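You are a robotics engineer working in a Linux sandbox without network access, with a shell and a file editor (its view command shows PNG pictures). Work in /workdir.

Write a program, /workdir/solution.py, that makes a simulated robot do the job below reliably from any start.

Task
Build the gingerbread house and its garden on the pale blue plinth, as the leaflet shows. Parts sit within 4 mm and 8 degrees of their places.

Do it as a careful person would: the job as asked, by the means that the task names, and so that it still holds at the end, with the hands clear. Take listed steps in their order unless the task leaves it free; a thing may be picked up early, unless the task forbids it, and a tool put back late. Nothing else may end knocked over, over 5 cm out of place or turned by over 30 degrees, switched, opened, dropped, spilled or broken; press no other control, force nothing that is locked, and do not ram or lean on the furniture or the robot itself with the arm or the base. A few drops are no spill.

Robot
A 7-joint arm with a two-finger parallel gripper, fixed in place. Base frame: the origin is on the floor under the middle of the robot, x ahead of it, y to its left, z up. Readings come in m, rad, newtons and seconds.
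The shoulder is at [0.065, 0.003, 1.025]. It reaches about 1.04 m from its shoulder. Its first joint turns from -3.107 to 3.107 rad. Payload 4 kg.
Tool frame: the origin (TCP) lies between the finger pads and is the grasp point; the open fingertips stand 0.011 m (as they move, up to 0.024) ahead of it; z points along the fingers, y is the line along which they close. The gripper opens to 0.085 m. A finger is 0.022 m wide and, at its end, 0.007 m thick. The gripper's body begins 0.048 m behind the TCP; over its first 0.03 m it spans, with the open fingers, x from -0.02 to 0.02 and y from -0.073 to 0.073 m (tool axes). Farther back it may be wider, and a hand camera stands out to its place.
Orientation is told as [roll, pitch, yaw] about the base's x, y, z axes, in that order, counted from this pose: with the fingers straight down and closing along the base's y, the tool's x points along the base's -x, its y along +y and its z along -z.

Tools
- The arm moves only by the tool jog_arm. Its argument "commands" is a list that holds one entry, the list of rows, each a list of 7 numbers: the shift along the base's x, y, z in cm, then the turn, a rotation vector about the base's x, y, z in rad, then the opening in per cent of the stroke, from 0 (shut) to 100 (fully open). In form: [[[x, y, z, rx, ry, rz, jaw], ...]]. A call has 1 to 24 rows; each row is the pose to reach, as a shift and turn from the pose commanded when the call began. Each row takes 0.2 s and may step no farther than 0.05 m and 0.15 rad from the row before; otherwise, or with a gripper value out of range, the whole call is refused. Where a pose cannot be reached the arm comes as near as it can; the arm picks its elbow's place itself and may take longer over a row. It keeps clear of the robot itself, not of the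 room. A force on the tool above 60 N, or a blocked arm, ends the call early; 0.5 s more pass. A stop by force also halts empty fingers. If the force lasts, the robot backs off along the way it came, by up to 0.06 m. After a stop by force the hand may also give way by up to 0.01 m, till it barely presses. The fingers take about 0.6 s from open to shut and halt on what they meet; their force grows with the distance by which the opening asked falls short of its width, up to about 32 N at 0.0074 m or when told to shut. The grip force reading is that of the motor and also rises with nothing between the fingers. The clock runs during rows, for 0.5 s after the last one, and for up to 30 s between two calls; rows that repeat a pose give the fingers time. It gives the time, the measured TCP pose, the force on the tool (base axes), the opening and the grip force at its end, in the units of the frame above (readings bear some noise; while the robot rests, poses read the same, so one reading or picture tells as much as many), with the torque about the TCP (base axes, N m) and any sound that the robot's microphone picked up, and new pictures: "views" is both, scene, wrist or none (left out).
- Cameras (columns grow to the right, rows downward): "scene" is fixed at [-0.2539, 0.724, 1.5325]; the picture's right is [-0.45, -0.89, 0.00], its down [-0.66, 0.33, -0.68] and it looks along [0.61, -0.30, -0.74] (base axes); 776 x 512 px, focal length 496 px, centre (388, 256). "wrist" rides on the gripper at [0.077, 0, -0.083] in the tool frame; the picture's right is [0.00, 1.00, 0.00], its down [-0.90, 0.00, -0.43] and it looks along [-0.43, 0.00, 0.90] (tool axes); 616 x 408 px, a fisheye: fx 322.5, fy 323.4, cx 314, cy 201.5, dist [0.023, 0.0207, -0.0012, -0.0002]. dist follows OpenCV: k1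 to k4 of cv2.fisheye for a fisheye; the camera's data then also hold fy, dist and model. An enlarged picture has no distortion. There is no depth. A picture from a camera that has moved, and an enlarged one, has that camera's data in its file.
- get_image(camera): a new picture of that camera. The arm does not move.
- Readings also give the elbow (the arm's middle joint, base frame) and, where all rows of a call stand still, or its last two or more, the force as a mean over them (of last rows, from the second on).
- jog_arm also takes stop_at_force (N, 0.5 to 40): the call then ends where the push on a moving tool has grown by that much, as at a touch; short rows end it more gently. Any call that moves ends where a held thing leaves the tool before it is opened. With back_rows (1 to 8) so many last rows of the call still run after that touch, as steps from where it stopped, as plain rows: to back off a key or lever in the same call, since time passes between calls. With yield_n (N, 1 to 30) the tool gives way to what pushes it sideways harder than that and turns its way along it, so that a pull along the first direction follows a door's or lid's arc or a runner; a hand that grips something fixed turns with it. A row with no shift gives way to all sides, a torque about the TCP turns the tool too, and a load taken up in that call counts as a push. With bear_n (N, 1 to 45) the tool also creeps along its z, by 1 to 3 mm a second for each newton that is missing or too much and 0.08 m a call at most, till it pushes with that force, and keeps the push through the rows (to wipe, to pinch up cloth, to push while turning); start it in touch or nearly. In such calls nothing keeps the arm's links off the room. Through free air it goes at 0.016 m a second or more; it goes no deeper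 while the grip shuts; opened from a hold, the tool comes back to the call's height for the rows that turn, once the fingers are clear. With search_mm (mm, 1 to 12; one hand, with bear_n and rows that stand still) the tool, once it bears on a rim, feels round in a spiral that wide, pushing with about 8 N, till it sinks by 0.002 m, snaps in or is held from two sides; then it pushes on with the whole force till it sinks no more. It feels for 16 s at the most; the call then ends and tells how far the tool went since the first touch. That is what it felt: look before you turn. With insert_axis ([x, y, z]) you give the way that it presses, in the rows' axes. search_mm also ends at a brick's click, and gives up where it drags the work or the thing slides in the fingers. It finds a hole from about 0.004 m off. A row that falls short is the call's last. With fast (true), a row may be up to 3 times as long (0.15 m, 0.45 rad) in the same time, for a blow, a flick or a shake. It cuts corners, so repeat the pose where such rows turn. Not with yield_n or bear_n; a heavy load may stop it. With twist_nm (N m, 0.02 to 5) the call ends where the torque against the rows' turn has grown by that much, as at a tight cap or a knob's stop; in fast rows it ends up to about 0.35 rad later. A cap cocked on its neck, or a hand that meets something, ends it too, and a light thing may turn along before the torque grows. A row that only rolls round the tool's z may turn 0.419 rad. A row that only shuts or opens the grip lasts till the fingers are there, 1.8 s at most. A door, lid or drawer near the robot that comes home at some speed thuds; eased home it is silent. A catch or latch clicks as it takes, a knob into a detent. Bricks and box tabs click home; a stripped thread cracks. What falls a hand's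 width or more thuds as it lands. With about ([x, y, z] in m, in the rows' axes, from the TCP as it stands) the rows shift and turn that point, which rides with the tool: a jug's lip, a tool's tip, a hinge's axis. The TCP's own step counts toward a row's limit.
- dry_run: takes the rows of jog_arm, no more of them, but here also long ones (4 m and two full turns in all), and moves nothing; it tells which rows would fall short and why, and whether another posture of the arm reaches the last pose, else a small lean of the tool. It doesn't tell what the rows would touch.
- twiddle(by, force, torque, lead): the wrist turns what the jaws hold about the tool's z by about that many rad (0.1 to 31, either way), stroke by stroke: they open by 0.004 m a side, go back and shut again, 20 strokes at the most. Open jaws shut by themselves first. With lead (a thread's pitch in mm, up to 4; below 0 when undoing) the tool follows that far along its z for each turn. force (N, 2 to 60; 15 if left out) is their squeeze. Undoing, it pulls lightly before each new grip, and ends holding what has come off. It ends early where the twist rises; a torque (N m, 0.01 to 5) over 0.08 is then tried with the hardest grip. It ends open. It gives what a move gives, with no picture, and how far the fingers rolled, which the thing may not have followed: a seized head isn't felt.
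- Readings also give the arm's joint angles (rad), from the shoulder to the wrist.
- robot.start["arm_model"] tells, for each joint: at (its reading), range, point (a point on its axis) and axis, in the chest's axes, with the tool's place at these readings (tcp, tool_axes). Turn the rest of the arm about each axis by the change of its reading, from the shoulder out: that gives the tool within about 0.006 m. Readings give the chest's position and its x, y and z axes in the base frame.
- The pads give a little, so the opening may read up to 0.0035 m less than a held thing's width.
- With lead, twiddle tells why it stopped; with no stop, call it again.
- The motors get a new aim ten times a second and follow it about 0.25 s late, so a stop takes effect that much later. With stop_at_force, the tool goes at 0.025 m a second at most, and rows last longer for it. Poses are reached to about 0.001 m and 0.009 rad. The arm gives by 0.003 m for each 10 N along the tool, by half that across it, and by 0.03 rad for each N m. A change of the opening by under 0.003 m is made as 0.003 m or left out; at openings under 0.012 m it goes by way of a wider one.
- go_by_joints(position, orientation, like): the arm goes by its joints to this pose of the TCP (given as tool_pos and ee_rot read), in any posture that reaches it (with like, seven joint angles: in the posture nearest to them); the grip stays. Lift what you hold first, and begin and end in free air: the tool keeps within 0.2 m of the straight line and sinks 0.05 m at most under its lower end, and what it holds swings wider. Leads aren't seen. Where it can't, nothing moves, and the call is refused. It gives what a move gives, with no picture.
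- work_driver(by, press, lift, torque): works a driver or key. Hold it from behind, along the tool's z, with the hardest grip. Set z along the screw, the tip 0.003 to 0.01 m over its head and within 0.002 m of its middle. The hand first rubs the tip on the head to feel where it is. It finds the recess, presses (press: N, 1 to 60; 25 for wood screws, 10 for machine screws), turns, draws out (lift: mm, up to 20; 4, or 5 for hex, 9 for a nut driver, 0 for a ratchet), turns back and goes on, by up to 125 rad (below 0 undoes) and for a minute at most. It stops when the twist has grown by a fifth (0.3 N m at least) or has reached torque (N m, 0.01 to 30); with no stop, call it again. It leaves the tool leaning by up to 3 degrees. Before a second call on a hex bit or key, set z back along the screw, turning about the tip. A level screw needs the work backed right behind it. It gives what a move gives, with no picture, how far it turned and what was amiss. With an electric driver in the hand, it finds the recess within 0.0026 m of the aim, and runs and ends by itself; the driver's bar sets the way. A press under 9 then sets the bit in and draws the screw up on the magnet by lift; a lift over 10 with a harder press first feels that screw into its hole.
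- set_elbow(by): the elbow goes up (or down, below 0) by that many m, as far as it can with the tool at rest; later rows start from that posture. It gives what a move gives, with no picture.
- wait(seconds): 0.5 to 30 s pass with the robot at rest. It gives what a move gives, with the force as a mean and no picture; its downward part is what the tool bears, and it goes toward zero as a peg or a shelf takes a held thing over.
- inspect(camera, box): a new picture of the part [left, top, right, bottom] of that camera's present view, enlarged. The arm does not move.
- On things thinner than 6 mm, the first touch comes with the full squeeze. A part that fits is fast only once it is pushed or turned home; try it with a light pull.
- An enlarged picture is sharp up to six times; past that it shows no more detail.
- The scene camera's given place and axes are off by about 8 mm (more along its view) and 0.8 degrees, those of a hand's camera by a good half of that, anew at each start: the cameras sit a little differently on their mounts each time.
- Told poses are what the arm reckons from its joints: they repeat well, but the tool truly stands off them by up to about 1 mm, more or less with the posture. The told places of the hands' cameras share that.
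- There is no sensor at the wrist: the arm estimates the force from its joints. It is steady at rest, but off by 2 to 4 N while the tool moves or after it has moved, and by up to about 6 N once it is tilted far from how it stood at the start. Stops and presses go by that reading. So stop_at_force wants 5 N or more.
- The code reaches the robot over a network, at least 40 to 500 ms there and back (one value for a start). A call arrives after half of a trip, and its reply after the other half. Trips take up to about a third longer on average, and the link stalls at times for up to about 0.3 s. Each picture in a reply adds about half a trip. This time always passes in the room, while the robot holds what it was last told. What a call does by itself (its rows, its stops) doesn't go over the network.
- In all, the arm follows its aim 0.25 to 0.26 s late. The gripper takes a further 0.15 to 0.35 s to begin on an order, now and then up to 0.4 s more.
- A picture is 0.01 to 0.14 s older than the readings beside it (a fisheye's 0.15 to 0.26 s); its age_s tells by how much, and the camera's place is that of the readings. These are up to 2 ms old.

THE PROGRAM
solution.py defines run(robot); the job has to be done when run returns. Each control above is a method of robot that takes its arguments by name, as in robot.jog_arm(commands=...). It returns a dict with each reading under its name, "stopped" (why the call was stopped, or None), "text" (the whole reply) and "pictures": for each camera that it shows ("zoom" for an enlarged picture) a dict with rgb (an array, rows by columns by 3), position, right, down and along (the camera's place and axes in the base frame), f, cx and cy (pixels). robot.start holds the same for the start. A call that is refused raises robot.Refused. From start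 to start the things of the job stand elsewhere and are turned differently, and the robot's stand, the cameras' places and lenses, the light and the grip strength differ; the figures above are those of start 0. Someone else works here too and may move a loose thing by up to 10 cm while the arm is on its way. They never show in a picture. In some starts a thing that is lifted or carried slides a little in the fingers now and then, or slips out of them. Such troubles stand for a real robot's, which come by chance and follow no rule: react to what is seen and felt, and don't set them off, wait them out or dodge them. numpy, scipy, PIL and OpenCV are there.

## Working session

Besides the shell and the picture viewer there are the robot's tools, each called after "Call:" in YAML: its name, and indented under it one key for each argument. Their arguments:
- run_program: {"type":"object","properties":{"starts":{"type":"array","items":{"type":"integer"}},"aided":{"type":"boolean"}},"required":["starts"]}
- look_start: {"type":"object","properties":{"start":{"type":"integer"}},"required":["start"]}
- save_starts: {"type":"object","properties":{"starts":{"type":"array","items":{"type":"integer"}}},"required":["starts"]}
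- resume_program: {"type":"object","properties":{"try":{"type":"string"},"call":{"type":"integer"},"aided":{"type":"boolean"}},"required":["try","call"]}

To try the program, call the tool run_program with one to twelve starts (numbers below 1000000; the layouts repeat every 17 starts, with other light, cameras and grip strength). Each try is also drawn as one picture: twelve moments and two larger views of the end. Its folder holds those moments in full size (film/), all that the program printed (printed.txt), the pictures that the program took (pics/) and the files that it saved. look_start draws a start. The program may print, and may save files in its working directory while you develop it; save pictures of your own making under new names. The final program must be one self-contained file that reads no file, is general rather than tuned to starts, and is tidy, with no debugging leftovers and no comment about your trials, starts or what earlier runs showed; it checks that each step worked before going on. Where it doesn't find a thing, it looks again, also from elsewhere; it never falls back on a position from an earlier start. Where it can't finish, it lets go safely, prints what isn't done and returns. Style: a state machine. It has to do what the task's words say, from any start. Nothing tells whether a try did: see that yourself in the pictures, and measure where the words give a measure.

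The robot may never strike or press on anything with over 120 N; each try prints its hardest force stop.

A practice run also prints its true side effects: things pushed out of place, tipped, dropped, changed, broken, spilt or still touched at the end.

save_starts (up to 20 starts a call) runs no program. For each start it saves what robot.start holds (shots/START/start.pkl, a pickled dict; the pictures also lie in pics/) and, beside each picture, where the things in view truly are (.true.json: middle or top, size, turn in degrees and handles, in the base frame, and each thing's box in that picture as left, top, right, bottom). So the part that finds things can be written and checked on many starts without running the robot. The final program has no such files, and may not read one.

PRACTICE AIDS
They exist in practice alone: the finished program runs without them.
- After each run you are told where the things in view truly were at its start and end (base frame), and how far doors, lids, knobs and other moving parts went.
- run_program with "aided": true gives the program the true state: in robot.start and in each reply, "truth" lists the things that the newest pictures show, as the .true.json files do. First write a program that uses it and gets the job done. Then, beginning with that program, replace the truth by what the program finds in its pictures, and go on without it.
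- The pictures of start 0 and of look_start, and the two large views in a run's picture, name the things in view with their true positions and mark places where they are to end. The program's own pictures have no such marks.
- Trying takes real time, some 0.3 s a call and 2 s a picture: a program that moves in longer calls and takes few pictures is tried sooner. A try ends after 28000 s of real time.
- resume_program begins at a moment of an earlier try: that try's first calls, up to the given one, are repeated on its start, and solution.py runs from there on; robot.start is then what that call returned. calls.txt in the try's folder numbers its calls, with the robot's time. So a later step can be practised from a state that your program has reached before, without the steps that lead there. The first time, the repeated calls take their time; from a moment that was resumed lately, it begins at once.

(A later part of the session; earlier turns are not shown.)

Call:
run_program:
  starts: [117,118,119,120,121,122,123,124,125,126,127,128]
  aided: false

```text
start 117: the program ran to its end; ended at 1318 s after 881 calls; force stops 0; side effects: none; picture: runs/048_start117/film.png
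truly, at the start (base frame, m): candy stick middle [0.028, 0.523, 0.76], turned -45.0 degrees; window gable middle [0.279, 0.569, 0.781], turned -45.0 degrees; side wall middle [0.191, 0.658, 0.762], turned -45.0 degrees; side wall middle [0.159, 0.626, 0.762], turned -45.0 degrees; chocolate chimney middle [0.366, 0.118, 0.745], turned 145.0 degrees; door gable middle [0.247, 0.537, 0.781], turned -45.0 degrees; dark tree half middle [0.12, 0.601, 0.76], turned -45.0 degrees; dark tree half middle [0.18, 0.541, 0.76], turned -45.0 degrees; biscuit door middle [0.24, 0.481, 0.755], turned -45.0 degrees; gingerbread figure middle [0.209, 0.449, 0.763], turned -45.0 degrees; wafer fence middle [0.088, 0.569, 0.749], turned -45.0 degrees; wafer fence middle [0.148, 0.509, 0.749], turned -45.0 degrees; light tree half middle [0.431, 0.106, 0.759], turned -45.0 degrees; roof panel middle [0.543, 0.209, 0.736], turned 138.0 degrees; gumdrop middle [0.107, 0.501, 0.74], turned -131.0 degrees; light tree half middle [0.491, 0.046, 0.759], turned -45.0 degrees
truly, at the end (base frame, m): candy stick middle [0.292, 0.293, 0.761], turned -134.0 degrees; window gable middle [0.428, 0.386, 0.782], turned -45.0 degrees; side wall middle [0.429, 0.321, 0.763], turned -135.0 degrees; chocolate chimney middle [0.419, 0.377, 0.851], turned 135.0 degrees; door gable middle [0.363, 0.321, 0.782], turned -45.0 degrees; dark tree half middle [0.328, 0.436, 0.761], turned -45.0 degrees; dark tree half middle [0.478, 0.285, 0.761], turned 135.0 degrees; biscuit door middle [0.36, 0.291, 0.756], turned 45.0 degrees; gingerbread figure middle [0.293, 0.357, 0.764], turned -45.0 degrees; wafer fence middle [0.261, 0.324, 0.75], turned -45.0 degrees; wafer fence middle [0.367, 0.218, 0.75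], turned -45.0 degrees; light tree half middle [0.328, 0.436, 0.775], turned -135.0 degrees; roof panel middle [0.372, 0.377, 0.824], turned -45.0 degrees; gumdrop middle [0.394, 0.253, 0.744], turned -81.0 degrees; light tree half middle [0.478, 0.286, 0.775], turned -135.0 degrees; roof panel middle [0.42, 0.33, 0.824], turned -45.0 degrees
the house and its garden are built

start 118: the program ran to its end; ended at 4310 s after 2249 calls; force stops 0; side effects: ginger ridge broken; picture: runs/048_start118/film.png
truly, at the start (base frame, m): candy stick middle [-0.007, 0.629, 0.76], turned -45.0 degrees; window gable middle [0.244, 0.675, 0.781], turned -45.0 degrees; side wall middle [0.156, 0.764, 0.762], turned -45.0 degrees; side wall middle [0.124, 0.732, 0.762], turned -45.0 degrees; chocolate chimney middle [0.327, 0.209, 0.742], turned 75.0 degrees; door gable middle [0.212, 0.643, 0.781], turned -45.0 degrees; dark tree half middle [0.085, 0.707, 0.76], turned -45.0 degrees; dark tree half middle [0.145, 0.647, 0.76], turned -45.0 degrees; biscuit door middle [0.205, 0.587, 0.755], turned -45.0 degrees; gingerbread figure middle [0.173, 0.555, 0.763], turned -45.0 degrees; wafer fence middle [0.053, 0.675, 0.749], turned -45.0 degrees; wafer fence middle [0.113, 0.615, 0.749], turned -45.0 degrees; light tree half middle [0.396, 0.212, 0.759], turned -45.0 degrees; roof panel middle [0.541, 0.282, 0.736], turned 74.0 degrees; gumdrop middle [0.033, 0.524, 0.74], turned 139.0 degrees; light tree half middle [0.456, 0.152, 0.759], turned -45.0 degrees
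truly, at the end (base frame, m): candy stick middle [-0.007, 0.629, 0.76], turned -45.0 degrees; window gable middle [0.393, 0.493, 0.782], turned -45.0 degrees; side wall middle [0.328, 0.492, 0.763], turned -135.0 degrees; side wall middle [0.393, 0.427, 0.763], turned -135.0 degrees; chocolate chimney middle [0.327, 0.209, 0.742], turned 75.0 degrees; door gable middle [0.327, 0.426, 0.783], turned -45.0 degrees; dark tree half middle [0.085, 0.707, 0.76], turned -45.0 degrees; dark tree half middle [0.145, 0.647, 0.76], turned -45.0 degrees; biscuit door middle [0.205, 0.587, 0.755], turned -45.0 degrees; gingerbread figure middle [0.173, 0.555, 0.763], turned -45.0 degrees; wafer fence middle [0.053, 0.675, 0.749], turned -45.0 degrees; wafer fence middle [0.113, 0.615, 0.749], turned -45.0 degrees; light tree half middle [0.396, 0.212, 0.759], turned -45.0 degrees; roof panel middle [0.338, 0.485, 0.824], turned -45.0 degrees; gumdrop middle [0.033, 0.524, 0.74], turned 139.0 degrees; light tree half middle [0.456, 0.152, 0.759], turned -45.0 degrees
the ridge roll has left the fingers
the ridge roll has left the fingers
the ridge roll has left the fingers
the ridge roll has left the fingers
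the ridge roll has left the fingers
the ridge roll has left the fingers
the ridge roll has left the fingers
the ridge roll has left the fingers
the ridge roll has left the fingers
the ridge roll has left the fingers
the ridge roll has left the fingers
the ridge roll has left the fingers
the ridge roll has left the fingers
the ridge roll has left the fingers
the ridge roll has left the fingers
the ridge roll has left the fingers
the ridge roll has left the fingers
the ridge roll has left the fingers
the ridge roll has left the fingers
the ridge roll has left the fingers
the ridge roll has left the fingers
the ridge roll has left the fingers
the ridge roll has left the fingers
the ridge roll has left the fingers
the ridge roll has left the fingers
the ridge roll has left the fingers
the ridge roll has left the fingers
not done: ridge roll, chimney, right dark tree half, left dark tree half, left light tree half, right light tree half, door, figure, orange gumdrop, purple gumdrop, right candy stick, left candy stick, right fence, left fence

start 119: the program ran to its end; ended at 1291 s after 959 calls; force stops 0; side effects: none; picture: runs/048_start119/film.png
truly, at the start (base frame, m): candy stick middle [0.064, 0.629, 0.76], turned -45.0 degrees; window gable middle [0.315, 0.675, 0.781], turned -45.0 degrees; side wall middle [0.226, 0.764, 0.762], turned -45.0 degrees; side wall middle [0.195, 0.732, 0.762], turned -45.0 degrees; chocolate chimney middle [0.649, 0.088, 0.742], turned -58.0 degrees; door gable middle [0.283, 0.643, 0.781], turned -45.0 degrees; dark tree half middle [0.156, 0.707, 0.76], turned -45.0 degrees; dark tree half middle [0.216, 0.647, 0.76], turned -45.0 degrees; biscuit door middle [0.276, 0.587, 0.755], turned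 -45.0 degrees; gingerbread figure middle [0.244, 0.555, 0.763], turned -45.0 degrees; wafer fence middle [0.124, 0.675, 0.749], turned -45.0 degrees; wafer fence middle [0.184, 0.615, 0.749], turned -45.0 degrees; light tree half middle [0.467, 0.212, 0.759], turned -45.0 degrees; roof panel middle [0.615, 0.356, 0.736], turned 113.0 degrees; gumdrop middle [0.004, 0.57, 0.729], turned -45.0 degrees; light tree half middle [0.527, 0.152, 0.759], turned -45.0 degrees
truly, at the end (base frame, m): candy stick middle [0.329, 0.399, 0.761], turned -45.0 degrees; window gable middle [0.464, 0.492, 0.782], turned -45.0 degrees; side wall middle [0.399, 0.493, 0.763], turned -135.0 degrees; side wall middle [0.465, 0.427, 0.763], turned -135.0 degrees; chocolate chimney middle [0.454, 0.482, 0.851], turned -45.0 degrees; door gable middle [0.399, 0.427, 0.782], turned -45.0 degrees; dark tree half middle [0.364, 0.542, 0.761], turned 135.0 degrees; dark tree half middle [0.514, 0.391, 0.761], turned -44.0 degrees; biscuit door middle [0.395, 0.398, 0.756], turned -134.0 degrees; gingerbread figure middle [0.329, 0.463, 0.764], turned -45.0 degrees; wafer fence middle [0.297, 0.431, 0.75], turned 135.0 degrees; wafer fence middle [0.403, 0.325, 0.75], turned -45.0 degrees; light tree half middle [0.363, 0.542, 0.775], turned -134.0 degrees; roof panel middle [0.408, 0.483, 0.824], turned -45.0 degrees; gumdrop middle [0.431, 0.359, 0.744], turned 29.0 degrees; light tree half middle [0.513, 0.392, 0.775], turned 46.0 degrees
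the house and its garden are built

start 120: the program ran to its end; ended at 1416 s after 865 calls; force stops 0; side effects: none; picture: runs/048_start120/film.png
truly, at the start (base frame, m): candy stick middle [0.064, 0.629, 0.76], turned -45.0 degrees; window gable middle [0.315, 0.675, 0.781], turned -45.0 degrees; side wall middle [0.226, 0.764, 0.762], turned -45.0 degrees; side wall middle [0.195, 0.732, 0.762], turned -45.0 degrees; chocolate chimney middle [0.677, 0.149, 0.745], turned 77.0 degrees; door gable middle [0.283, 0.643, 0.781], turned -45.0 degrees; dark tree half middle [0.156, 0.707, 0.76], turned -45.0 degrees; dark tree half middle [0.216, 0.647, 0.76], turned -45.0 degrees; biscuit door middle [0.276, 0.587, 0.755], turned -45.0 degrees; gingerbread figure middle [0.244, 0.555, 0.763], turned -45.0 degrees; wafer fence middle [0.124, 0.675, 0.749], turned -45.0 degrees; wafer fence middle [0.184, 0.615, 0.749], turned -45.0 degrees; light tree half middle [0.467, 0.212, 0.759], turned -45.0 degrees; roof panel middle [0.594, 0.325, 0.736], turned -45.0 degrees; gumdrop middle [0.025, 0.728, 0.734], turned 155.0 degrees; light tree half middle [0.527, 0.152, 0.759], turned -45.0 degrees
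truly, at the end (base frame, m): candy stick middle [0.328, 0.399, 0.761], turned -90.0 degrees; window gable middle [0.464, 0.493, 0.782], turned -45.0 degrees; side wall middle [0.398, 0.492, 0.763], turned -135.0 degrees; side wall middle [0.464, 0.427, 0.763], turned -135.0 degrees; chocolate chimney middle [0.454, 0.483, 0.851], turned 135.0 degrees; door gable middle [0.397, 0.426, 0.783], turned -45.0 degrees; dark tree half middle [0.364, 0.542, 0.761], turned 135.0 degrees; dark tree half middle [0.513, 0.392, 0.761], turned -46.0 degrees; biscuit door middle [0.395, 0.398, 0.756], turned -135.0 degrees; gingerbread figure middle [0.329, 0.463, 0.764], turned -46.0 degrees; wafer fence middle [0.296, 0.431, 0.75], turned 135.0 degrees; wafer fence middle [0.402, 0.325, 0.75], turned -45.0 degrees; light tree half middle [0.363, 0.541, 0.775], turned 46.0 degrees; roof panel middle [0.407, 0.484, 0.824], turned 135.0 degrees; gumdrop middle [0.43, 0.36, 0.744], turned 155.0 degrees; light tree half middle [0.513, 0.392, 0.775], turned 45.0 degrees
the house and its garden are built

start 121: the program ran to its end; ended at 1349 s after 900 calls; force stops 0; side effects: none; picture: runs/048_start121/film.png
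truly, at the start (base frame, m): candy stick middle [0.028, 0.665, 0.76], turned -45.0 degrees; window gable middle [0.279, 0.711, 0.781], turned -45.0 degrees; side wall middle [0.191, 0.799, 0.762], turned -45.0 degrees; side wall middle [0.159, 0.767, 0.762], turned -45.0 degrees; chocolate chimney middle [0.547, 0.238, 0.745], turned 53.0 degrees; door gable middle [0.248, 0.679, 0.781], turned -45.0 degrees; dark tree half middle [0.12, 0.742, 0.76], turned -45.0 degrees; dark tree half middle [0.18, 0.682, 0.76], turned -45.0 degrees; biscuit door middle [0.241, 0.622, 0.755], turned -45.0 degrees; gingerbread figure middle [0.209, 0.59, 0.763], turned -45.0 degrees; wafer fence middle [0.089, 0.711, 0.749], turned -45.0 degrees; wafer fence middle [0.149, 0.651, 0.749], turned -45.0 degrees; light tree half middle [0.431, 0.247, 0.759], turned -45.0 degrees; roof panel middle [0.603, 0.382, 0.736], turned 126.0 degrees; gumdrop middle [0.042, 0.698, 0.74], turned 160.0 degrees; light tree half middle [0.491, 0.187, 0.759], turned -45.0 degrees
truly, at the end (base frame, m): candy stick middle [0.293, 0.434, 0.761], turned 165.0 degrees; window gable middle [0.429, 0.528, 0.782], turned -45.0 degrees; side wall middle [0.363, 0.528, 0.763], turned -135.0 degrees; side wall middle [0.429, 0.462, 0.763], turned -135.0 degrees; chocolate chimney middle [0.419, 0.518, 0.851], turned -45.0 degrees; door gable middle [0.364, 0.462, 0.782], turned -45.0 degrees; dark tree half middle [0.328, 0.577, 0.761], turned 135.0 degrees; dark tree half middle [0.478, 0.427, 0.761], turned -45.0 degrees; biscuit door middle [0.36, 0.433, 0.756], turned -135.0 degrees; gingerbread figure middle [0.293, 0.499, 0.764], turned -45.0 degrees; wafer fence middle [0.261, 0.466, 0.75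], turned -45.0 degrees; wafer fence middle [0.367, 0.36, 0.75], turned -45.0 degrees; light tree half middle [0.328, 0.577, 0.775], turned 45.0 degrees; roof panel middle [0.372, 0.519, 0.824], turned -45.0 degrees; gumdrop middle [0.395, 0.395, 0.744], turned -171.0 degrees; light tree half middle [0.478, 0.427, 0.775], turned 45.0 degrees
the house and its garden are built

start 122: the program ran to its end; ended at 1224 s after 891 calls; force stops 0; side effects: none; picture: runs/048_start122/film.png
truly, at the start (base frame, m): candy stick middle [0.028, 0.523, 0.76], turned -45.0 degrees; window gable middle [0.279, 0.569, 0.781], turned -45.0 degrees; side wall middle [0.191, 0.658, 0.762], turned -45.0 degrees; side wall middle [0.159, 0.626, 0.762], turned -45.0 degrees; chocolate chimney middle [0.472, 0.015, 0.745], turned 126.0 degrees; door gable middle [0.248, 0.537, 0.781], turned -45.0 degrees; dark tree half middle [0.12, 0.601, 0.76], turned -45.0 degrees; dark tree half middle [0.18, 0.541, 0.76], turned -45.0 degrees; biscuit door middle [0.241, 0.481, 0.755], turned -45.0 degrees; gingerbread figure middle [0.209, 0.449, 0.763], turned -45.0 degrees; wafer fence middle [0.089, 0.569, 0.749], turned -45.0 degrees; wafer fence middle [0.149, 0.509, 0.749], turned -45.0 degrees; light tree half middle [0.431, 0.106, 0.759], turned -45.0 degrees; roof panel middle [0.622, 0.181, 0.736], turned -136.0 degrees; gumdrop middle [0.272, 0.756, 0.734], turned 160.0 degrees; light tree half middle [0.491, 0.046, 0.759], turned -45.0 degrees
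truly, at the end (base frame, m): candy stick middle [0.293, 0.292, 0.761], turned 135.0 degrees; window gable middle [0.429, 0.386, 0.782], turned -45.0 degrees; side wall middle [0.363, 0.387, 0.763], turned -135.0 degrees; side wall middle [0.429, 0.321, 0.763], turned -135.0 degrees; chocolate chimney middle [0.419, 0.376, 0.851], turned -45.0 degrees; door gable middle [0.364, 0.321, 0.782], turned -45.0 degrees; dark tree half middle [0.328, 0.436, 0.761], turned -45.0 degrees; dark tree half middle [0.478, 0.285, 0.761], turned 135.0 degrees; biscuit door middle [0.359, 0.291, 0.756], turned -135.0 degrees; gingerbread figure middle [0.293, 0.357, 0.764], turned -45.0 degrees; wafer fence middle [0.261, 0.325, 0.75], turned -45.0 degrees; wafer fence middle [0.367, 0.219, 0.75], turned -45.0 degrees; light tree half middle [0.328, 0.436, 0.775], turned -134.0 degrees; roof panel middle [0.372, 0.378, 0.824], turned 135.0 degrees; gumdrop middle [0.395, 0.253, 0.744], turned -171.0 degrees; light tree half middle [0.478, 0.285, 0.775], turned -135.0 degrees
the house and its garden are built

start 123: the program ran to its end; ended at 1267 s after 890 calls; force stops 0; side effects: none; picture: runs/048_start123/film.png
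truly, at the start (base frame, m): candy stick middle [-0.007, 0.629, 0.76], turned -45.0 degrees; window gable middle [0.244, 0.675, 0.781], turned -45.0 degrees; side wall middle [0.156, 0.764, 0.762], turned -45.0 degrees; side wall middle [0.124, 0.732, 0.762], turned -45.0 degrees; chocolate chimney middle [0.339, 0.199, 0.742], turned 54.0 degrees; door gable middle [0.212, 0.643, 0.781], turned -45.0 degrees; dark tree half middle [0.085, 0.707, 0.76], turned -45.0 degrees; dark tree half middle [0.145, 0.647, 0.76], turned -45.0 degrees; biscuit door middle [0.205, 0.587, 0.755], turned -45.0 degrees; gingerbread figure middle [0.173, 0.555, 0.763], turned -45.0 degrees; wafer fence middle [0.053, 0.675, 0.749], turned -45.0 degrees; wafer fence middle [0.113, 0.615, 0.749], turned -45.0 degrees; light tree half middle [0.396, 0.212, 0.759], turned -45.0 degrees; roof panel middle [0.57, 0.322, 0.736], turned -46.0 degrees; gumdrop middle [0.033, 0.774, 0.734], turned 28.0 degrees; light tree half middle [0.456, 0.152, 0.759], turned -45.0 degrees
truly, at the end (base frame, m): candy stick middle [0.257, 0.399, 0.761], turned 90.0 degrees; window gable middle [0.393, 0.492, 0.782], turned -45.0 degrees; side wall middle [0.328, 0.492, 0.763], turned -135.0 degrees; side wall middle [0.394, 0.427, 0.763], turned -135.0 degrees; chocolate chimney middle [0.383, 0.482, 0.851], turned -45.0 degrees; door gable middle [0.328, 0.427, 0.782], turned -45.0 degrees; dark tree half middle [0.293, 0.542, 0.761], turned 135.0 degrees; dark tree half middle [0.443, 0.392, 0.761], turned -45.0 degrees; biscuit door middle [0.324, 0.397, 0.756], turned -135.0 degrees; gingerbread figure middle [0.258, 0.463, 0.764], turned -45.0 degrees; wafer fence middle [0.226, 0.431,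 0.75], turned 135.0 degrees; wafer fence middle [0.332, 0.325, 0.75], turned -45.0 degrees; light tree half middle [0.292, 0.542, 0.775], turned 46.0 degrees; roof panel middle [0.337, 0.483, 0.824], turned 135.0 degrees; gumdrop middle [0.36, 0.359, 0.744], turned 30.0 degrees; light tree half middle [0.443, 0.392, 0.775], turned 45.0 degrees
the house and its garden are built

start 124: the program ran to its end; ended at 1143 s after 879 calls; force stops 0; side effects: none; picture: runs/048_start124/film.png
truly, at the start (base frame, m): candy stick middle [0.39, 0.5, 0.76], turned -90.0 degrees; window gable middle [0.6, 0.355, 0.781], turned -90.0 degrees; side wall middle [0.6, 0.48, 0.762], turned -90.0 degrees; side wall middle [0.555, 0.48, 0.762], turned -90.0 degrees; chocolate chimney middle [0.526, -0.209, 0.745], turned 86.0 degrees; door gable middle [0.555, 0.355, 0.781], turned -90.0 degrees; dark tree half middle [0.51, 0.49, 0.76], turned -90.0 degrees; dark tree half middle [0.51, 0.405, 0.76], turned -90.0 degrees; biscuit door middle [0.51, 0.32, 0.755], turned -90.0 degrees; gingerbread figure middle [0.465, 0.32, 0.763], turned -90.0 degrees; wafer fence middle [0.465, 0.49, 0.749], turned -90.0 degrees; wafer fence middle [0.465, 0.405, 0.749], turned -90.0 degrees; light tree half middle [0.38, -0.08, 0.759], turned -90.0 degrees; roof panel middle [0.642, -0.103, 0.734], turned -2.0 degrees; gumdrop middle [0.424, 0.424, 0.74], turned -13.0 degrees; light tree half middle [0.38, -0.165, 0.759], turned -90.0 degrees
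truly, at the end (base frame, m): candy stick middle [0.414, 0.15, 0.761], turned 165.0 degrees; window gable middle [0.576, 0.12, 0.782], turned -90.0 degrees; side wall middle [0.53, 0.166, 0.763], turned -180.0 degrees; side wall middle [0.53, 0.073, 0.763], turned -180.0 degrees; chocolate chimney middle [0.562, 0.12, 0.851], turned -90.0 degrees; door gable middle [0.482, 0.12, 0.783], turned -90.0 degrees; dark tree half middle [0.54, 0.226, 0.761], turned -90.0 degrees; dark tree half middle [0.54, 0.014, 0.761], turned 90.0 degrees; biscuit door middle [0.46, 0.102, 0.756], turned 180.0 degrees; gingerbread figure middle [0.46, 0.195, 0.764], turned -90.0 degrees; wafer fence middle [0.414, 0.195, 0.75], turned -90.0 degrees; wafer fence middle [0.414, 0.045, 0.75], turned 90.0 degrees; light tree half middle [0.54, 0.226, 0.775], turned 0.0 degrees; roof panel middle [0.532, 0.154, 0.824], turned -90.0 degrees; gumdrop middle [0.458, 0.05, 0.744], turned -139.0 degrees; light tree half middle [0.54, 0.014, 0.775], turned 0.0 degrees
the house and its garden are built

start 125: the program ran to its end; ended at 1676 s after 940 calls; force stops 0; side effects: none; picture: runs/048_start125/film.png
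truly, at the start (base frame, m): candy stick middle [0.099, 0.523, 0.76], turned -45.0 degrees; window gable middle [0.35, 0.569, 0.781], turned -45.0 degrees; side wall middle [0.262, 0.658, 0.762], turned -45.0 degrees; side wall middle [0.23, 0.626, 0.762], turned -45.0 degrees; chocolate chimney middle [0.648, -0.099, 0.731], turned 30.0 degrees; door gable middle [0.318, 0.537, 0.781], turned -45.0 degrees; dark tree half middle [0.191, 0.601, 0.76], turned -45.0 degrees; dark tree half middle [0.251, 0.541, 0.76], turned -45.0 degrees; biscuit door middle [0.311, 0.481, 0.755], turned -45.0 degrees; gingerbread figure middle [0.279, 0.449, 0.763], turned -45.0 degrees; wafer fence middle [0.159, 0.569, 0.749], turned -45.0 degrees; wafer fence middle [0.219, 0.509, 0.749], turned -45.0 degrees; light tree half middle [0.502, 0.106, 0.759], turned -45.0 degrees; roof panel middle [0.629, 0.219, 0.736], turned -45.0 degrees; gumdrop middle [0.011, 0.641, 0.734], turned -163.0 degrees; light tree half middle [0.562, 0.046, 0.759], turned -45.0 degrees
truly, at the end (base frame, m): candy stick middle [0.363, 0.293, 0.761], turned 75.0 degrees; window gable middle [0.5, 0.386, 0.782], turned -45.0 degrees; side wall middle [0.434, 0.386, 0.763], turned -135.0 degrees; side wall middle [0.5, 0.321, 0.763], turned 45.0 degrees; chocolate chimney middle [0.49, 0.376, 0.851], turned 135.0 degrees; door gable middle [0.434, 0.321, 0.782], turned -45.0 degrees; dark tree half middle [0.399, 0.436, 0.761], turned 135.0 degrees; dark tree half middle [0.549, 0.285, 0.761], turned -45.0 degrees; biscuit door middle [0.43, 0.291, 0.756], turned 45.0 degrees; gingerbread figure middle [0.365, 0.357, 0.764], turned -45.0 degrees; wafer fence middle [0.332, 0.325, 0.75], turned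 -45.0 degrees; wafer fence middle [0.438, 0.219, 0.75], turned 135.0 degrees; light tree half middle [0.399, 0.435, 0.775], turned 45.0 degrees; roof panel middle [0.443, 0.377, 0.824], turned 135.0 degrees; gumdrop middle [0.466, 0.253, 0.744], turned 144.0 degrees; light tree half middle [0.549, 0.286, 0.775], turned -134.0 degrees
the house and its garden are built

start 126: the program ran to its end; ended at 1247 s after 930 calls; force stops 0; side effects: none; picture: runs/048_start126/film.png
truly, at the start (base frame, m): candy stick middle [0.028, 0.665, 0.76], turned -45.0 degrees; window gable middle [0.279, 0.711, 0.781], turned -45.0 degrees; side wall middle [0.191, 0.799, 0.762], turned -45.0 degrees; side wall middle [0.159, 0.767, 0.762], turned -45.0 degrees; chocolate chimney middle [0.543, 0.099, 0.745], turned -82.0 degrees; door gable middle [0.248, 0.679, 0.781], turned -45.0 degrees; dark tree half middle [0.12, 0.742, 0.76], turned -45.0 degrees; dark tree half middle [0.18, 0.682, 0.76], turned -45.0 degrees; biscuit door middle [0.241, 0.622, 0.755], turned -45.0 degrees; gingerbread figure middle [0.209, 0.59, 0.763], turned -45.0 degrees; wafer fence middle [0.089, 0.711, 0.749], turned -45.0 degrees; wafer fence middle [0.149, 0.651, 0.749], turned -45.0 degrees; light tree half middle [0.431, 0.247, 0.759], turned -45.0 degrees; roof panel middle [0.691, 0.333, 0.736], turned 156.0 degrees; gumdrop middle [0.014, 0.786, 0.734], turned -112.0 degrees; light tree half middle [0.491, 0.187, 0.759], turned -45.0 degrees
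truly, at the end (base frame, m): candy stick middle [0.293, 0.435, 0.761], turned -60.0 degrees; window gable middle [0.429, 0.527, 0.782], turned -45.0 degrees; side wall middle [0.363, 0.528, 0.763], turned -135.0 degrees; side wall middle [0.429, 0.462, 0.763], turned -135.0 degrees; chocolate chimney middle [0.419, 0.518, 0.851], turned -45.0 degrees; door gable middle [0.364, 0.462, 0.782], turned -45.0 degrees; dark tree half middle [0.328, 0.577, 0.761], turned 135.0 degrees; dark tree half middle [0.478, 0.427, 0.761], turned -46.0 degrees; biscuit door middle [0.36, 0.433, 0.756], turned -134.0 degrees; gingerbread figure middle [0.294, 0.499, 0.764], turned -45.0 degrees; wafer fence middle [0.261, 0.466, 0.75], turned 135.0 degrees; wafer fence middle [0.367, 0.36, 0.75], turned -45.0 degrees; light tree half middle [0.328, 0.577, 0.775], turned 45.0 degrees; roof panel middle [0.372, 0.519, 0.824], turned 135.0 degrees; gumdrop middle [0.395, 0.395, 0.744], turned -52.0 degrees; light tree half middle [0.478, 0.427, 0.775], turned 45.0 degrees
the house and its garden are built

start 127: the program ran to its end; ended at 31 s after 56 calls; force stops 0; side effects: none; picture: runs/048_start127/film.png
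truly, at the start (base frame, m): candy stick middle [0.028, 0.665, 0.76], turned -45.0 degrees; window gable middle [0.279, 0.711, 0.781], turned -45.0 degrees; side wall middle [0.191, 0.799, 0.762], turned -45.0 degrees; side wall middle [0.159, 0.767, 0.762], turned -45.0 degrees; chocolate chimney middle [0.291, 0.291, 0.739], turned 132.0 degrees; door gable middle [0.248, 0.679, 0.781], turned -45.0 degrees; dark tree half middle [0.12, 0.742, 0.76], turned -45.0 degrees; dark tree half middle [0.18, 0.682, 0.76], turned -45.0 degrees; biscuit door middle [0.241, 0.622, 0.755], turned -45.0 degrees; gingerbread figure middle [0.209, 0.59, 0.763], turned -45.0 degrees; wafer fence middle [0.089, 0.711, 0.749], turned -45.0 degrees; wafer fence middle [0.149, 0.651, 0.749], turned -45.0 degrees; light tree half middle [0.431, 0.247, 0.759], turned -45.0 degrees; roof panel middle [0.68, 0.188, 0.736], turned -178.0 degrees; gumdrop middle [0.0, 0.767, 0.734], turned 60.0 degrees; light tree half middle [0.491, 0.187, 0.759], turned -45.0 degrees
truly, at the end (base frame, m): candy stick middle [0.028, 0.665, 0.76], turned -45.0 degrees; window gable middle [0.279, 0.711, 0.781], turned -45.0 degrees; side wall middle [0.191, 0.799, 0.762], turned -45.0 degrees; side wall middle [0.159, 0.767, 0.762], turned -45.0 degrees; chocolate chimney middle [0.291, 0.291, 0.739], turned 132.0 degrees; door gable middle [0.248, 0.679, 0.781], turned -45.0 degrees; dark tree half middle [0.12, 0.742, 0.76], turned -45.0 degrees; dark tree half middle [0.18, 0.682, 0.76], turned -45.0 degrees; biscuit door middle [0.241, 0.622, 0.755], turned -45.0 degrees; gingerbread figure middle [0.209, 0.59, 0.763], turned -45.0 degrees; wafer fence middle [0.089, 0.711, 0.749], turned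 -45.0 degrees; wafer fence middle [0.149, 0.651, 0.749], turned -45.0 degrees; light tree half middle [0.431, 0.247, 0.759], turned -45.0 degrees; roof panel middle [0.68, 0.188, 0.736], turned -178.0 degrees; gumdrop middle [0.0, 0.767, 0.734], turned 60.0 degrees; light tree half middle [0.491, 0.187, 0.759], turned -45.0 degrees
stopped: stopped in row 3: the arm was blocked (arm near the robot's body); the commanded pose is now the measured one
stopped: stopped in row 8: the arm was blocked (arm near the robot's body); the commanded pose is now the measured one
stopped: stopped in row 3: the arm was blocked (arm near the robot's body); the commanded pose is now the measured one
stopped: stopped in row 1: the arm was blocked (arm near the robot's body); the commanded pose is now the measured one
stopped: stopped in row 1: the arm was blocked (arm near the robot's body); the commanded pose is now the measured one
stopped: stopped in row 1: the arm was blocked (arm near the robot's body); the commanded pose is now the measured one
stopped: stopped in row 2: the arm was blocked (arm near the robot's body); the commanded pose is now the measured one
not done: door gable, window gable, right wall, left wall, left roof panel, right roof panel, ridge roll, chimney, right dark tree half, left dark tree half, left light tree half, right light tree half, door, figure, orange gumdrop, purple gumdrop, right candy stick, left candy stick, right fence, left fence

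start 128: the program ran to its end; ended at 1336 s after 920 calls; force stops 0; side effects: none; picture: runs/048_start128/film.png
truly, at the start (base frame, m): candy stick middle [0.064, 0.488, 0.76], turned -45.0 degrees; window gable middle [0.315, 0.534, 0.781], turned -45.0 degrees; side wall middle [0.226, 0.622, 0.762], turned -45.0 degrees; side wall middle [0.195, 0.59, 0.762], turned -45.0 degrees; chocolate chimney middle [0.749, 0.147, 0.742], turned -97.0 degrees; door gable middle [0.283, 0.502, 0.781], turned -45.0 degrees; dark tree half middle [0.156, 0.566, 0.76], turned -45.0 degrees; dark tree half middle [0.216, 0.506, 0.76], turned -45.0 degrees; biscuit door middle [0.276, 0.445, 0.755], turned -45.0 degrees; gingerbread figure middle [0.244, 0.414, 0.763], turned -45.0 degrees; wafer fence middle [0.124, 0.534, 0.749], turned -45.0 degrees; wafer fence middle [0.184, 0.474, 0.749], turned -45.0 degrees; light tree half middle [0.467, 0.071, 0.759], turned -45.0 degrees; roof panel middle [0.658, 0.192, 0.736], turned -50.0 degrees; gumdrop middle [0.279, 0.639, 0.734], turned -15.0 degrees; light tree half middle [0.527, 0.01, 0.759], turned -45.0 degrees
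truly, at the end (base frame, m): candy stick middle [0.328, 0.257, 0.761], turned 45.0 degrees; window gable middle [0.464, 0.35, 0.782], turned -45.0 degrees; side wall middle [0.398, 0.351, 0.763], turned 45.0 degrees; side wall middle [0.464, 0.285, 0.763], turned 45.0 degrees; chocolate chimney middle [0.454, 0.341, 0.851], turned -45.0 degrees; door gable middle [0.399, 0.286, 0.782], turned -45.0 degrees; dark tree half middle [0.364, 0.4, 0.761], turned 135.0 degrees; dark tree half middle [0.513, 0.25, 0.761], turned -45.0 degrees; biscuit door middle [0.395, 0.256, 0.756], turned -135.0 degrees; gingerbread figure middle [0.329, 0.322, 0.764], turned -45.0 degrees; wafer fence middle [0.296, 0.289, 0.75], turned 134.0 degrees; wafer fence middle [0.402, 0.183, 0.75], turned -45.0 degrees; light tree half middle [0.363, 0.4, 0.775], turned 45.0 degrees; roof panel middle [0.408, 0.342, 0.824], turned -45.0 degrees; gumdrop middle [0.43, 0.218, 0.744], turned 13.0 degrees; light tree half middle [0.513, 0.25, 0.775], turned -135.0 degrees
the house and its garden are built
```

```bash
cd /workdir && cut -c1-230 runs/048_start127/log.txt | head -50; sed -n 1,175p src/e_arm.py
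```

```text
[0 t0 c0] find_kit  w85.1 g0.0 F[0. 0. 0.] 
[1 t0 c2] calibrate  w85.1 g0.0 F[0. 0. 0.] 
   REFUSED go_by_joints it found no way there; nothing moved
   REFUSED go_by_joints it found no way there; nothing moved
   REFUSED go_by_joints it found no way there; nothing moved
   REFUSED go_by_joints it found no way there; nothing moved
   REFUSED go_by_joints it found no way there; nothing moved
   REFUSED go_by_joints it found no way there; nothing moved
   REFUSED go_by_joints it found no way there; nothing moved
   REFUSED go_by_joints it found no way there; nothing moved
   STOPPED jog_arm stopped in row 3: the arm was blocked (arm near the robot's body); the [-0.0687, 0.4497, 0.9917] [0.0, 0.5, 0.5] 0.0851 0.1
[10 t4 c2] recover  w85.1 g0.1 F[0. 0. 0.] 
[11 t6 c2] find_kit  w85.1 g0.0 F[ 1. -0. -1.] 
[12 t6 c4] calibrate  w85.1 g0.0 F[ 1. -0. -1.] 
   REFUSED go_by_joints it found no way there; nothing moved
   REFUSED go_by_joints it found no way there; nothing moved
   REFUSED go_by_joints it found no way there; nothing moved
   REFUSED go_by_joints it found no way there; nothing moved
   REFUSED go_by_joints it found no way there; nothing moved
   REFUSED go_by_joints it found no way there; nothing moved
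   REFUSED go_by_joints it found no way there; nothing moved
   REFUSED go_by_joints it found no way there; nothing moved
   STOPPED jog_arm stopped in row 8: the arm was blocked (arm near the robot's body); the [-0.0707, 0.4551, 1.0236] [-0.3, 0.1, 0.0] 0.0851 0.1
[21 t12 c4] recover  w85.1 g0.1 F[-0.  0.  0.] 
[22 t14 c4] find_kit  w85.1 g0.0 F[-0. -0. -1.] 
[23 t14 c6] calibrate  w85.1 g0.0 F[-0. -0. -1.] 
   REFUSED go_by_joints it found no way there; nothing moved
   REFUSED go_by_joints it found no way there; nothing moved
   REFUSED go_by_joints it found no way there; nothing moved
   REFUSED go_by_joints it found no way there; nothing moved
   REFUSED go_by_joints it found no way there; nothing moved
   REFUSED go_by_joints it found no way there; nothing moved
   REFUSED go_by_joints it found no way there; nothing moved
   REFUSED go_by_joints it found no way there; nothing moved
   STOPPED jog_arm stopped in row 3: the arm was blocked (arm near the robot's body); the [-0.0702, 0.4555, 1.0487] [2.1, -2.1, -1.1] 0.0851 0.1
[32 t18 c6] recover  w85.1 g0.1 F[ 2. -2. -1.] 
[33 t20 c6] find_kit  w85.1 g0.1 F[-0.  0. -1.] 
[34 t20 c8] calibrate  w85.1 g0.1 F[-0.  0. -1.] 
   REFUSED go_by_joints it found no way there; nothing moved
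   REFUSED go_by_joints it found no way there; nothing moved
   REFUSED go_by_joints it found no way there; nothing moved
   REFUSED go_by_joints it found no way there; nothing moved
   REFUSED go_by_joints it found no way there; nothing moved
   REFUSED go_by_joints it found no way there; nothing moved
   REFUSED go_by_joints it found no way there; nothing moved
   REFUSED go_by_joints it found no way there; nothing moved
   STOPPED jog_arm stopped in row 1: the arm was blocked (arm near the robot's body); the [-0.0704, 0.4552, 1.0737] [-0.7, 0.1, -1.0] 0.0851 0.1
[43 t24 c8] recover  w85.1 g0.1 F[-1.  0. -1.] 
   STOPPED jog_arm stopped in row 1: the arm was blocked (arm near the robot's body); the [-0.0704, 0.4552, 1.0737] [-0.4, 0.4, -1.0] 0.0851 0.1
[44 t24 c8] recover  w85.1 g0.1 F[-0.  0. -1.] 


# ---------------------------------------------------------------------------------------------------- the arm

DOWN = np.diag([-1.0, 1.0, -1.0])
UPPER_ARM, FOREARM, WRIST, LONGEST = 0.4208, 0.3144, 0.3095, 0.729
STROKE = 85.0
ARM_LINKS = [Shape([(lathed([(60, -60), (60, length / MM + 60)], 8), "white")]) for length in (UPPER_ARM, FOREARM)]


class Stopped(Exception):
    """A move ended before its goal."""


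class Arm:
    """Moves the tool; keeps the readings, the commanded pose (`aim`) and where the last move began (`origin`)."""

    def __init__(self, robot):
        self.robot = robot
        model = robot.start["arm_model"]
        self.ranges = np.array(model["range"])
        self.shoulder = np.array(robot.start["chest position"]) + [*model["point"][0][:2], model["point"][1][2]]
        self._read(robot.start)
        self.aim = self.origin = self.pose
        self.opening, self.arrivals = STROKE, 0

    def _read(self, reply):
        self.pose = frame(reply["tool_pos"], Rotation.from_euler("xyz", reply["ee_rot"]).as_matrix() @ DOWN)
        self.joints, self.elbow = np.array(reply["joint angles"]), np.array(reply["elbow"])
        self.force = np.array(reply["contact_force"])
        self.width, self.squeeze = reply["gripper_width"] / MM, reply["grip_force"]
        if reply["stopped"]:
            self.aim, self.arrivals = self.pose, 0
            raise Stopped(reply["stopped"])

    def joints_for(self, pose):
        """Joint angles that reach a pose with the elbow at its highest."""
        reach = pose[:3, 3] - WRIST * pose[:3, 2] - self.shoulder
        bend = math.acos(np.clip((reach @ reach - UPPER_ARM ** 2 - FOREARM ** 2) / (2 * UPPER_ARM * FOREARM), -1, 1))
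        heading = math.atan2(reach[1], reach[0])
        lift = (math.atan2(math.hypot(*reach[:2]), reach[2])
                - math.atan2(FOREARM * math.sin(bend), UPPER_ARM + FOREARM * math.cos(bend)))
        rest = (turn(UP * heading) @ turn(Y_AXIS * (lift + bend))).T @ pose[:3, :3]
        roll, flex = -math.atan2(rest[1, 2], rest[0, 2]), math.acos(np.clip(rest[2, 2], -1, 1))
        spin = math.pi - math.atan2(rest[2, 1], -rest[2, 0])
        if abs(roll) > 1.9:
            roll, flex, spin = wrapped(roll + math.pi), -flex, spin + math.pi
        return np.array([heading, lift, 0, bend, roll, flex, wrapped(spin)])

    def slack(self, pose):
        """How far, in rad, the joints stay from their limits and the elbow from being straight, at a pose.

        The last joint is left out: a small swing of the elbow makes up for what it lacks of a whole turn.
        """
        joints = self.joints_for(pose)
        return min((joints - self.ranges[:, 0])[:6].min(), (self.ranges[:, 1] - joints)[:6].min(), joints[3] - 0.2)

    def within_reach(self, pose):
        """A pose, drawn in toward the shoulder if the arm would have to be straight for it."""
        reach = pose[:3, 3] - WRIST * pose[:3, 2] - self.shoulder
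        spare = math.sqrt(LONGEST ** 2 - reach[2] ** 2) - math.hypot(*reach[:2])
        return shifted(pose, unit(reach * [1, 1, 0]) * min(0.0, spare))

    def course(self, start, goal):
        """Poses on the straight line to a goal, turning the way round that the joints allow."""
        first, last = self.joints_for(start), self.joints_for(goal)
        first, last = (np.array([j[0], j[1] + j[3], j[5] * math.sin(j[4]), j[5] * math.cos(j[4]), j[4] + j[6]])
                       for j in (first, last))
        twist = self.joints[4] + self.joints[6]
        first[4] = twist + wrapped(first[4] - twist)
        count = 1 + int(max(np.linalg.norm(goal[:3, 3] - start[:3, 3]) / 0.02, np.abs(last - first).max() / 0.15))
        poses = []
        for share in np.linspace(0, 1, count + 1)[1:]:
            heading, dip, *flex, twist = first + share * (last - first)
            rotation = turn(UP * heading) @ turn(Y_AXIS * dip) @ turn([*flex, 0]) @ turn(UP * (math.pi - twist))
            poses.append(self.within_reach(frame(start[:3, 3] + share * (goal[:3, 3] - start[:3, 3]), rotation)))
        return poses

    def links(self):
        """The upper arm and the forearm where they now are."""
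        ends = [self.shoulder, self.elbow, placed(self.pose, -WRIST * UP)]
        return [Body(link, frame(start, turn(turn_between(UP, end - start))))
                for link, start, end in zip(ARM_LINKS, ends, ends[1:])]

    def _jog(self, poses, **options):
        rows = [[*(pose[:3, 3] - self.aim[:3, 3]) * 100, *turn_of(pose[:3, :3] @ self.aim[:3, :3].T),
                 100 * self.opening / STROKE] for pose in poses]
        reply = self.robot.jog_arm(commands=[np.array(rows).tolist()], **options)
        self._read(reply)
        self.aim = self.pose if "out of reach" in reply["text"] else poses[-1]

    def follow(self, poses, speed=0.18, **options):
        """Goes through the poses, starting and stopping softly; tells whether the tool got to the last one.

        The robot doesn't tell its commanded pose, so after each plain move `aim` is drawn toward the measured pose.
        """
        poses = [self.aim, *poses]
        rows_to = np.cumsum([0] + [max(np.linalg.norm(b[:3, 3] - a[:3, 3]) / (0.2 * speed),
                                       np.linalg.norm(turn_of(b[:3, :3] @ a[:3, :3].T)) / 0.11, 1e-6)
                                   for a, b in zip(poses, poses[1:])])
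        positions = interp1d(rows_to, [pose[:3, 3] for pose in poses], axis=0)
        rotations = Slerp(rows_to, Rotation.from_matrix([pose[:3, :3] for pose in poses]))
        stops = np.linspace(0, rows_to[-1], math.ceil(rows_to[-1] / 20) + 1)
        for begin, end in zip(stops, stops[1:]):
            steps = np.r_[0.35, 0.7, np.ones(max(0, math.ceil(end - begin - 2.1))), 0.7, 0.35]
            marks = np.minimum(begin + np.cumsum(steps) / steps.sum() * (end - begin), rows_to[-1])
            rows = [frame(positions(mark), rotations(mark).as_matrix()) for mark in marks]
            self._jog(rows, **options)
            miss = motion_of(inverse(rows[-1]) @ self.pose)
            short = np.linalg.norm(miss[:3]) > 3 * MM or np.linalg.norm(miss[3:]) > 0.025
            if not options:
                self.arrivals = 0 if short else self.arrivals + 1
                self.aim = between(self.aim, self.pose, max(0.08, 1 / (self.arrivals + 1)))
            if short:
                return False
        return True

    def move(self, *poses, speed=0.12, **options):
        """Goes through the poses in straight lines."""
        self.origin = self.aim
        if not self.follow(poses, speed, **options) and not self.follow(poses[-1:], speed / 2, **options):
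            raise Stopped("the arm fell short of its goal")

    def feel(self, pose, speed, force):
        """Goes toward a pose until it meets a force; tells whether the way was free."""
        self.origin = self.aim
        try:
            return self.follow([pose], speed, stop_at_force=force)
        except Stopped:
            return False

    def back_off(self):
        """Goes a short way back toward where the last move began."""
        way = np.linalg.norm((self.origin - self.aim)[:3, 3])
        self.move(between(self.aim, self.origin, 25 * MM / max(way, 25 * MM)), speed=0.04)

    def travel(self, poses):
        """Goes a long way through free air with the elbow up; an arm that has wound itself up unwinds high above."""
        self.origin = shifted(self.aim, 0.2 * UP)
        for _ in range(3):
            arrived = self.follow(poses)
            if abs(self.joints[2]) > 0.25 or not arrived:
                self._read(self.robot.set_elbow(by=0.4))
            if arrived and abs(self.joints[2]) < 1.2:
                return
            misses = [np.linalg.norm(motion_of(inverse(pose) @ self.pose) * [5, 5, 5, 1, 1, 1]) for pose in poses]
            poses = poses[np.argmin(misses):]
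        self.follow([self.aloft(self.aim)])
        self.swing(self.aloft(poses[-1]))
        self.move(poses[-1])

    def aloft(self, pose):
        """A pose, lifted to the height of the shoulder."""
        return self.within_reach(shifted(pose, max(0.0, self.shoulder[2] - pose[2, 3]) * UP))

    def swing(self, goal):
        """Goes by the joints, into the posture with the elbow at its highest."""
        angles = Rotation.from_matrix(goal[:3, :3] @ DOWN).as_euler("xyz")
        self._read(self.robot.go_by_joints(position=goal[:3, 3].tolist(), orientation=angles.tolist(),
                                           like=self.joints_for(goal).tolist()))
        self.aim = goal

    def grip(self, opening):
        """Drives the fingers to an opening in mm."""
        self.opening = opening
        try:
            self._jog([self.aim] * 3)
        except Stopped:
            self._jog([self.aim] * 3)

    def rest(self):
        """Lets the arm settle, so that the next picture shows it where the readings say."""
        self._jog([self.aim])
```

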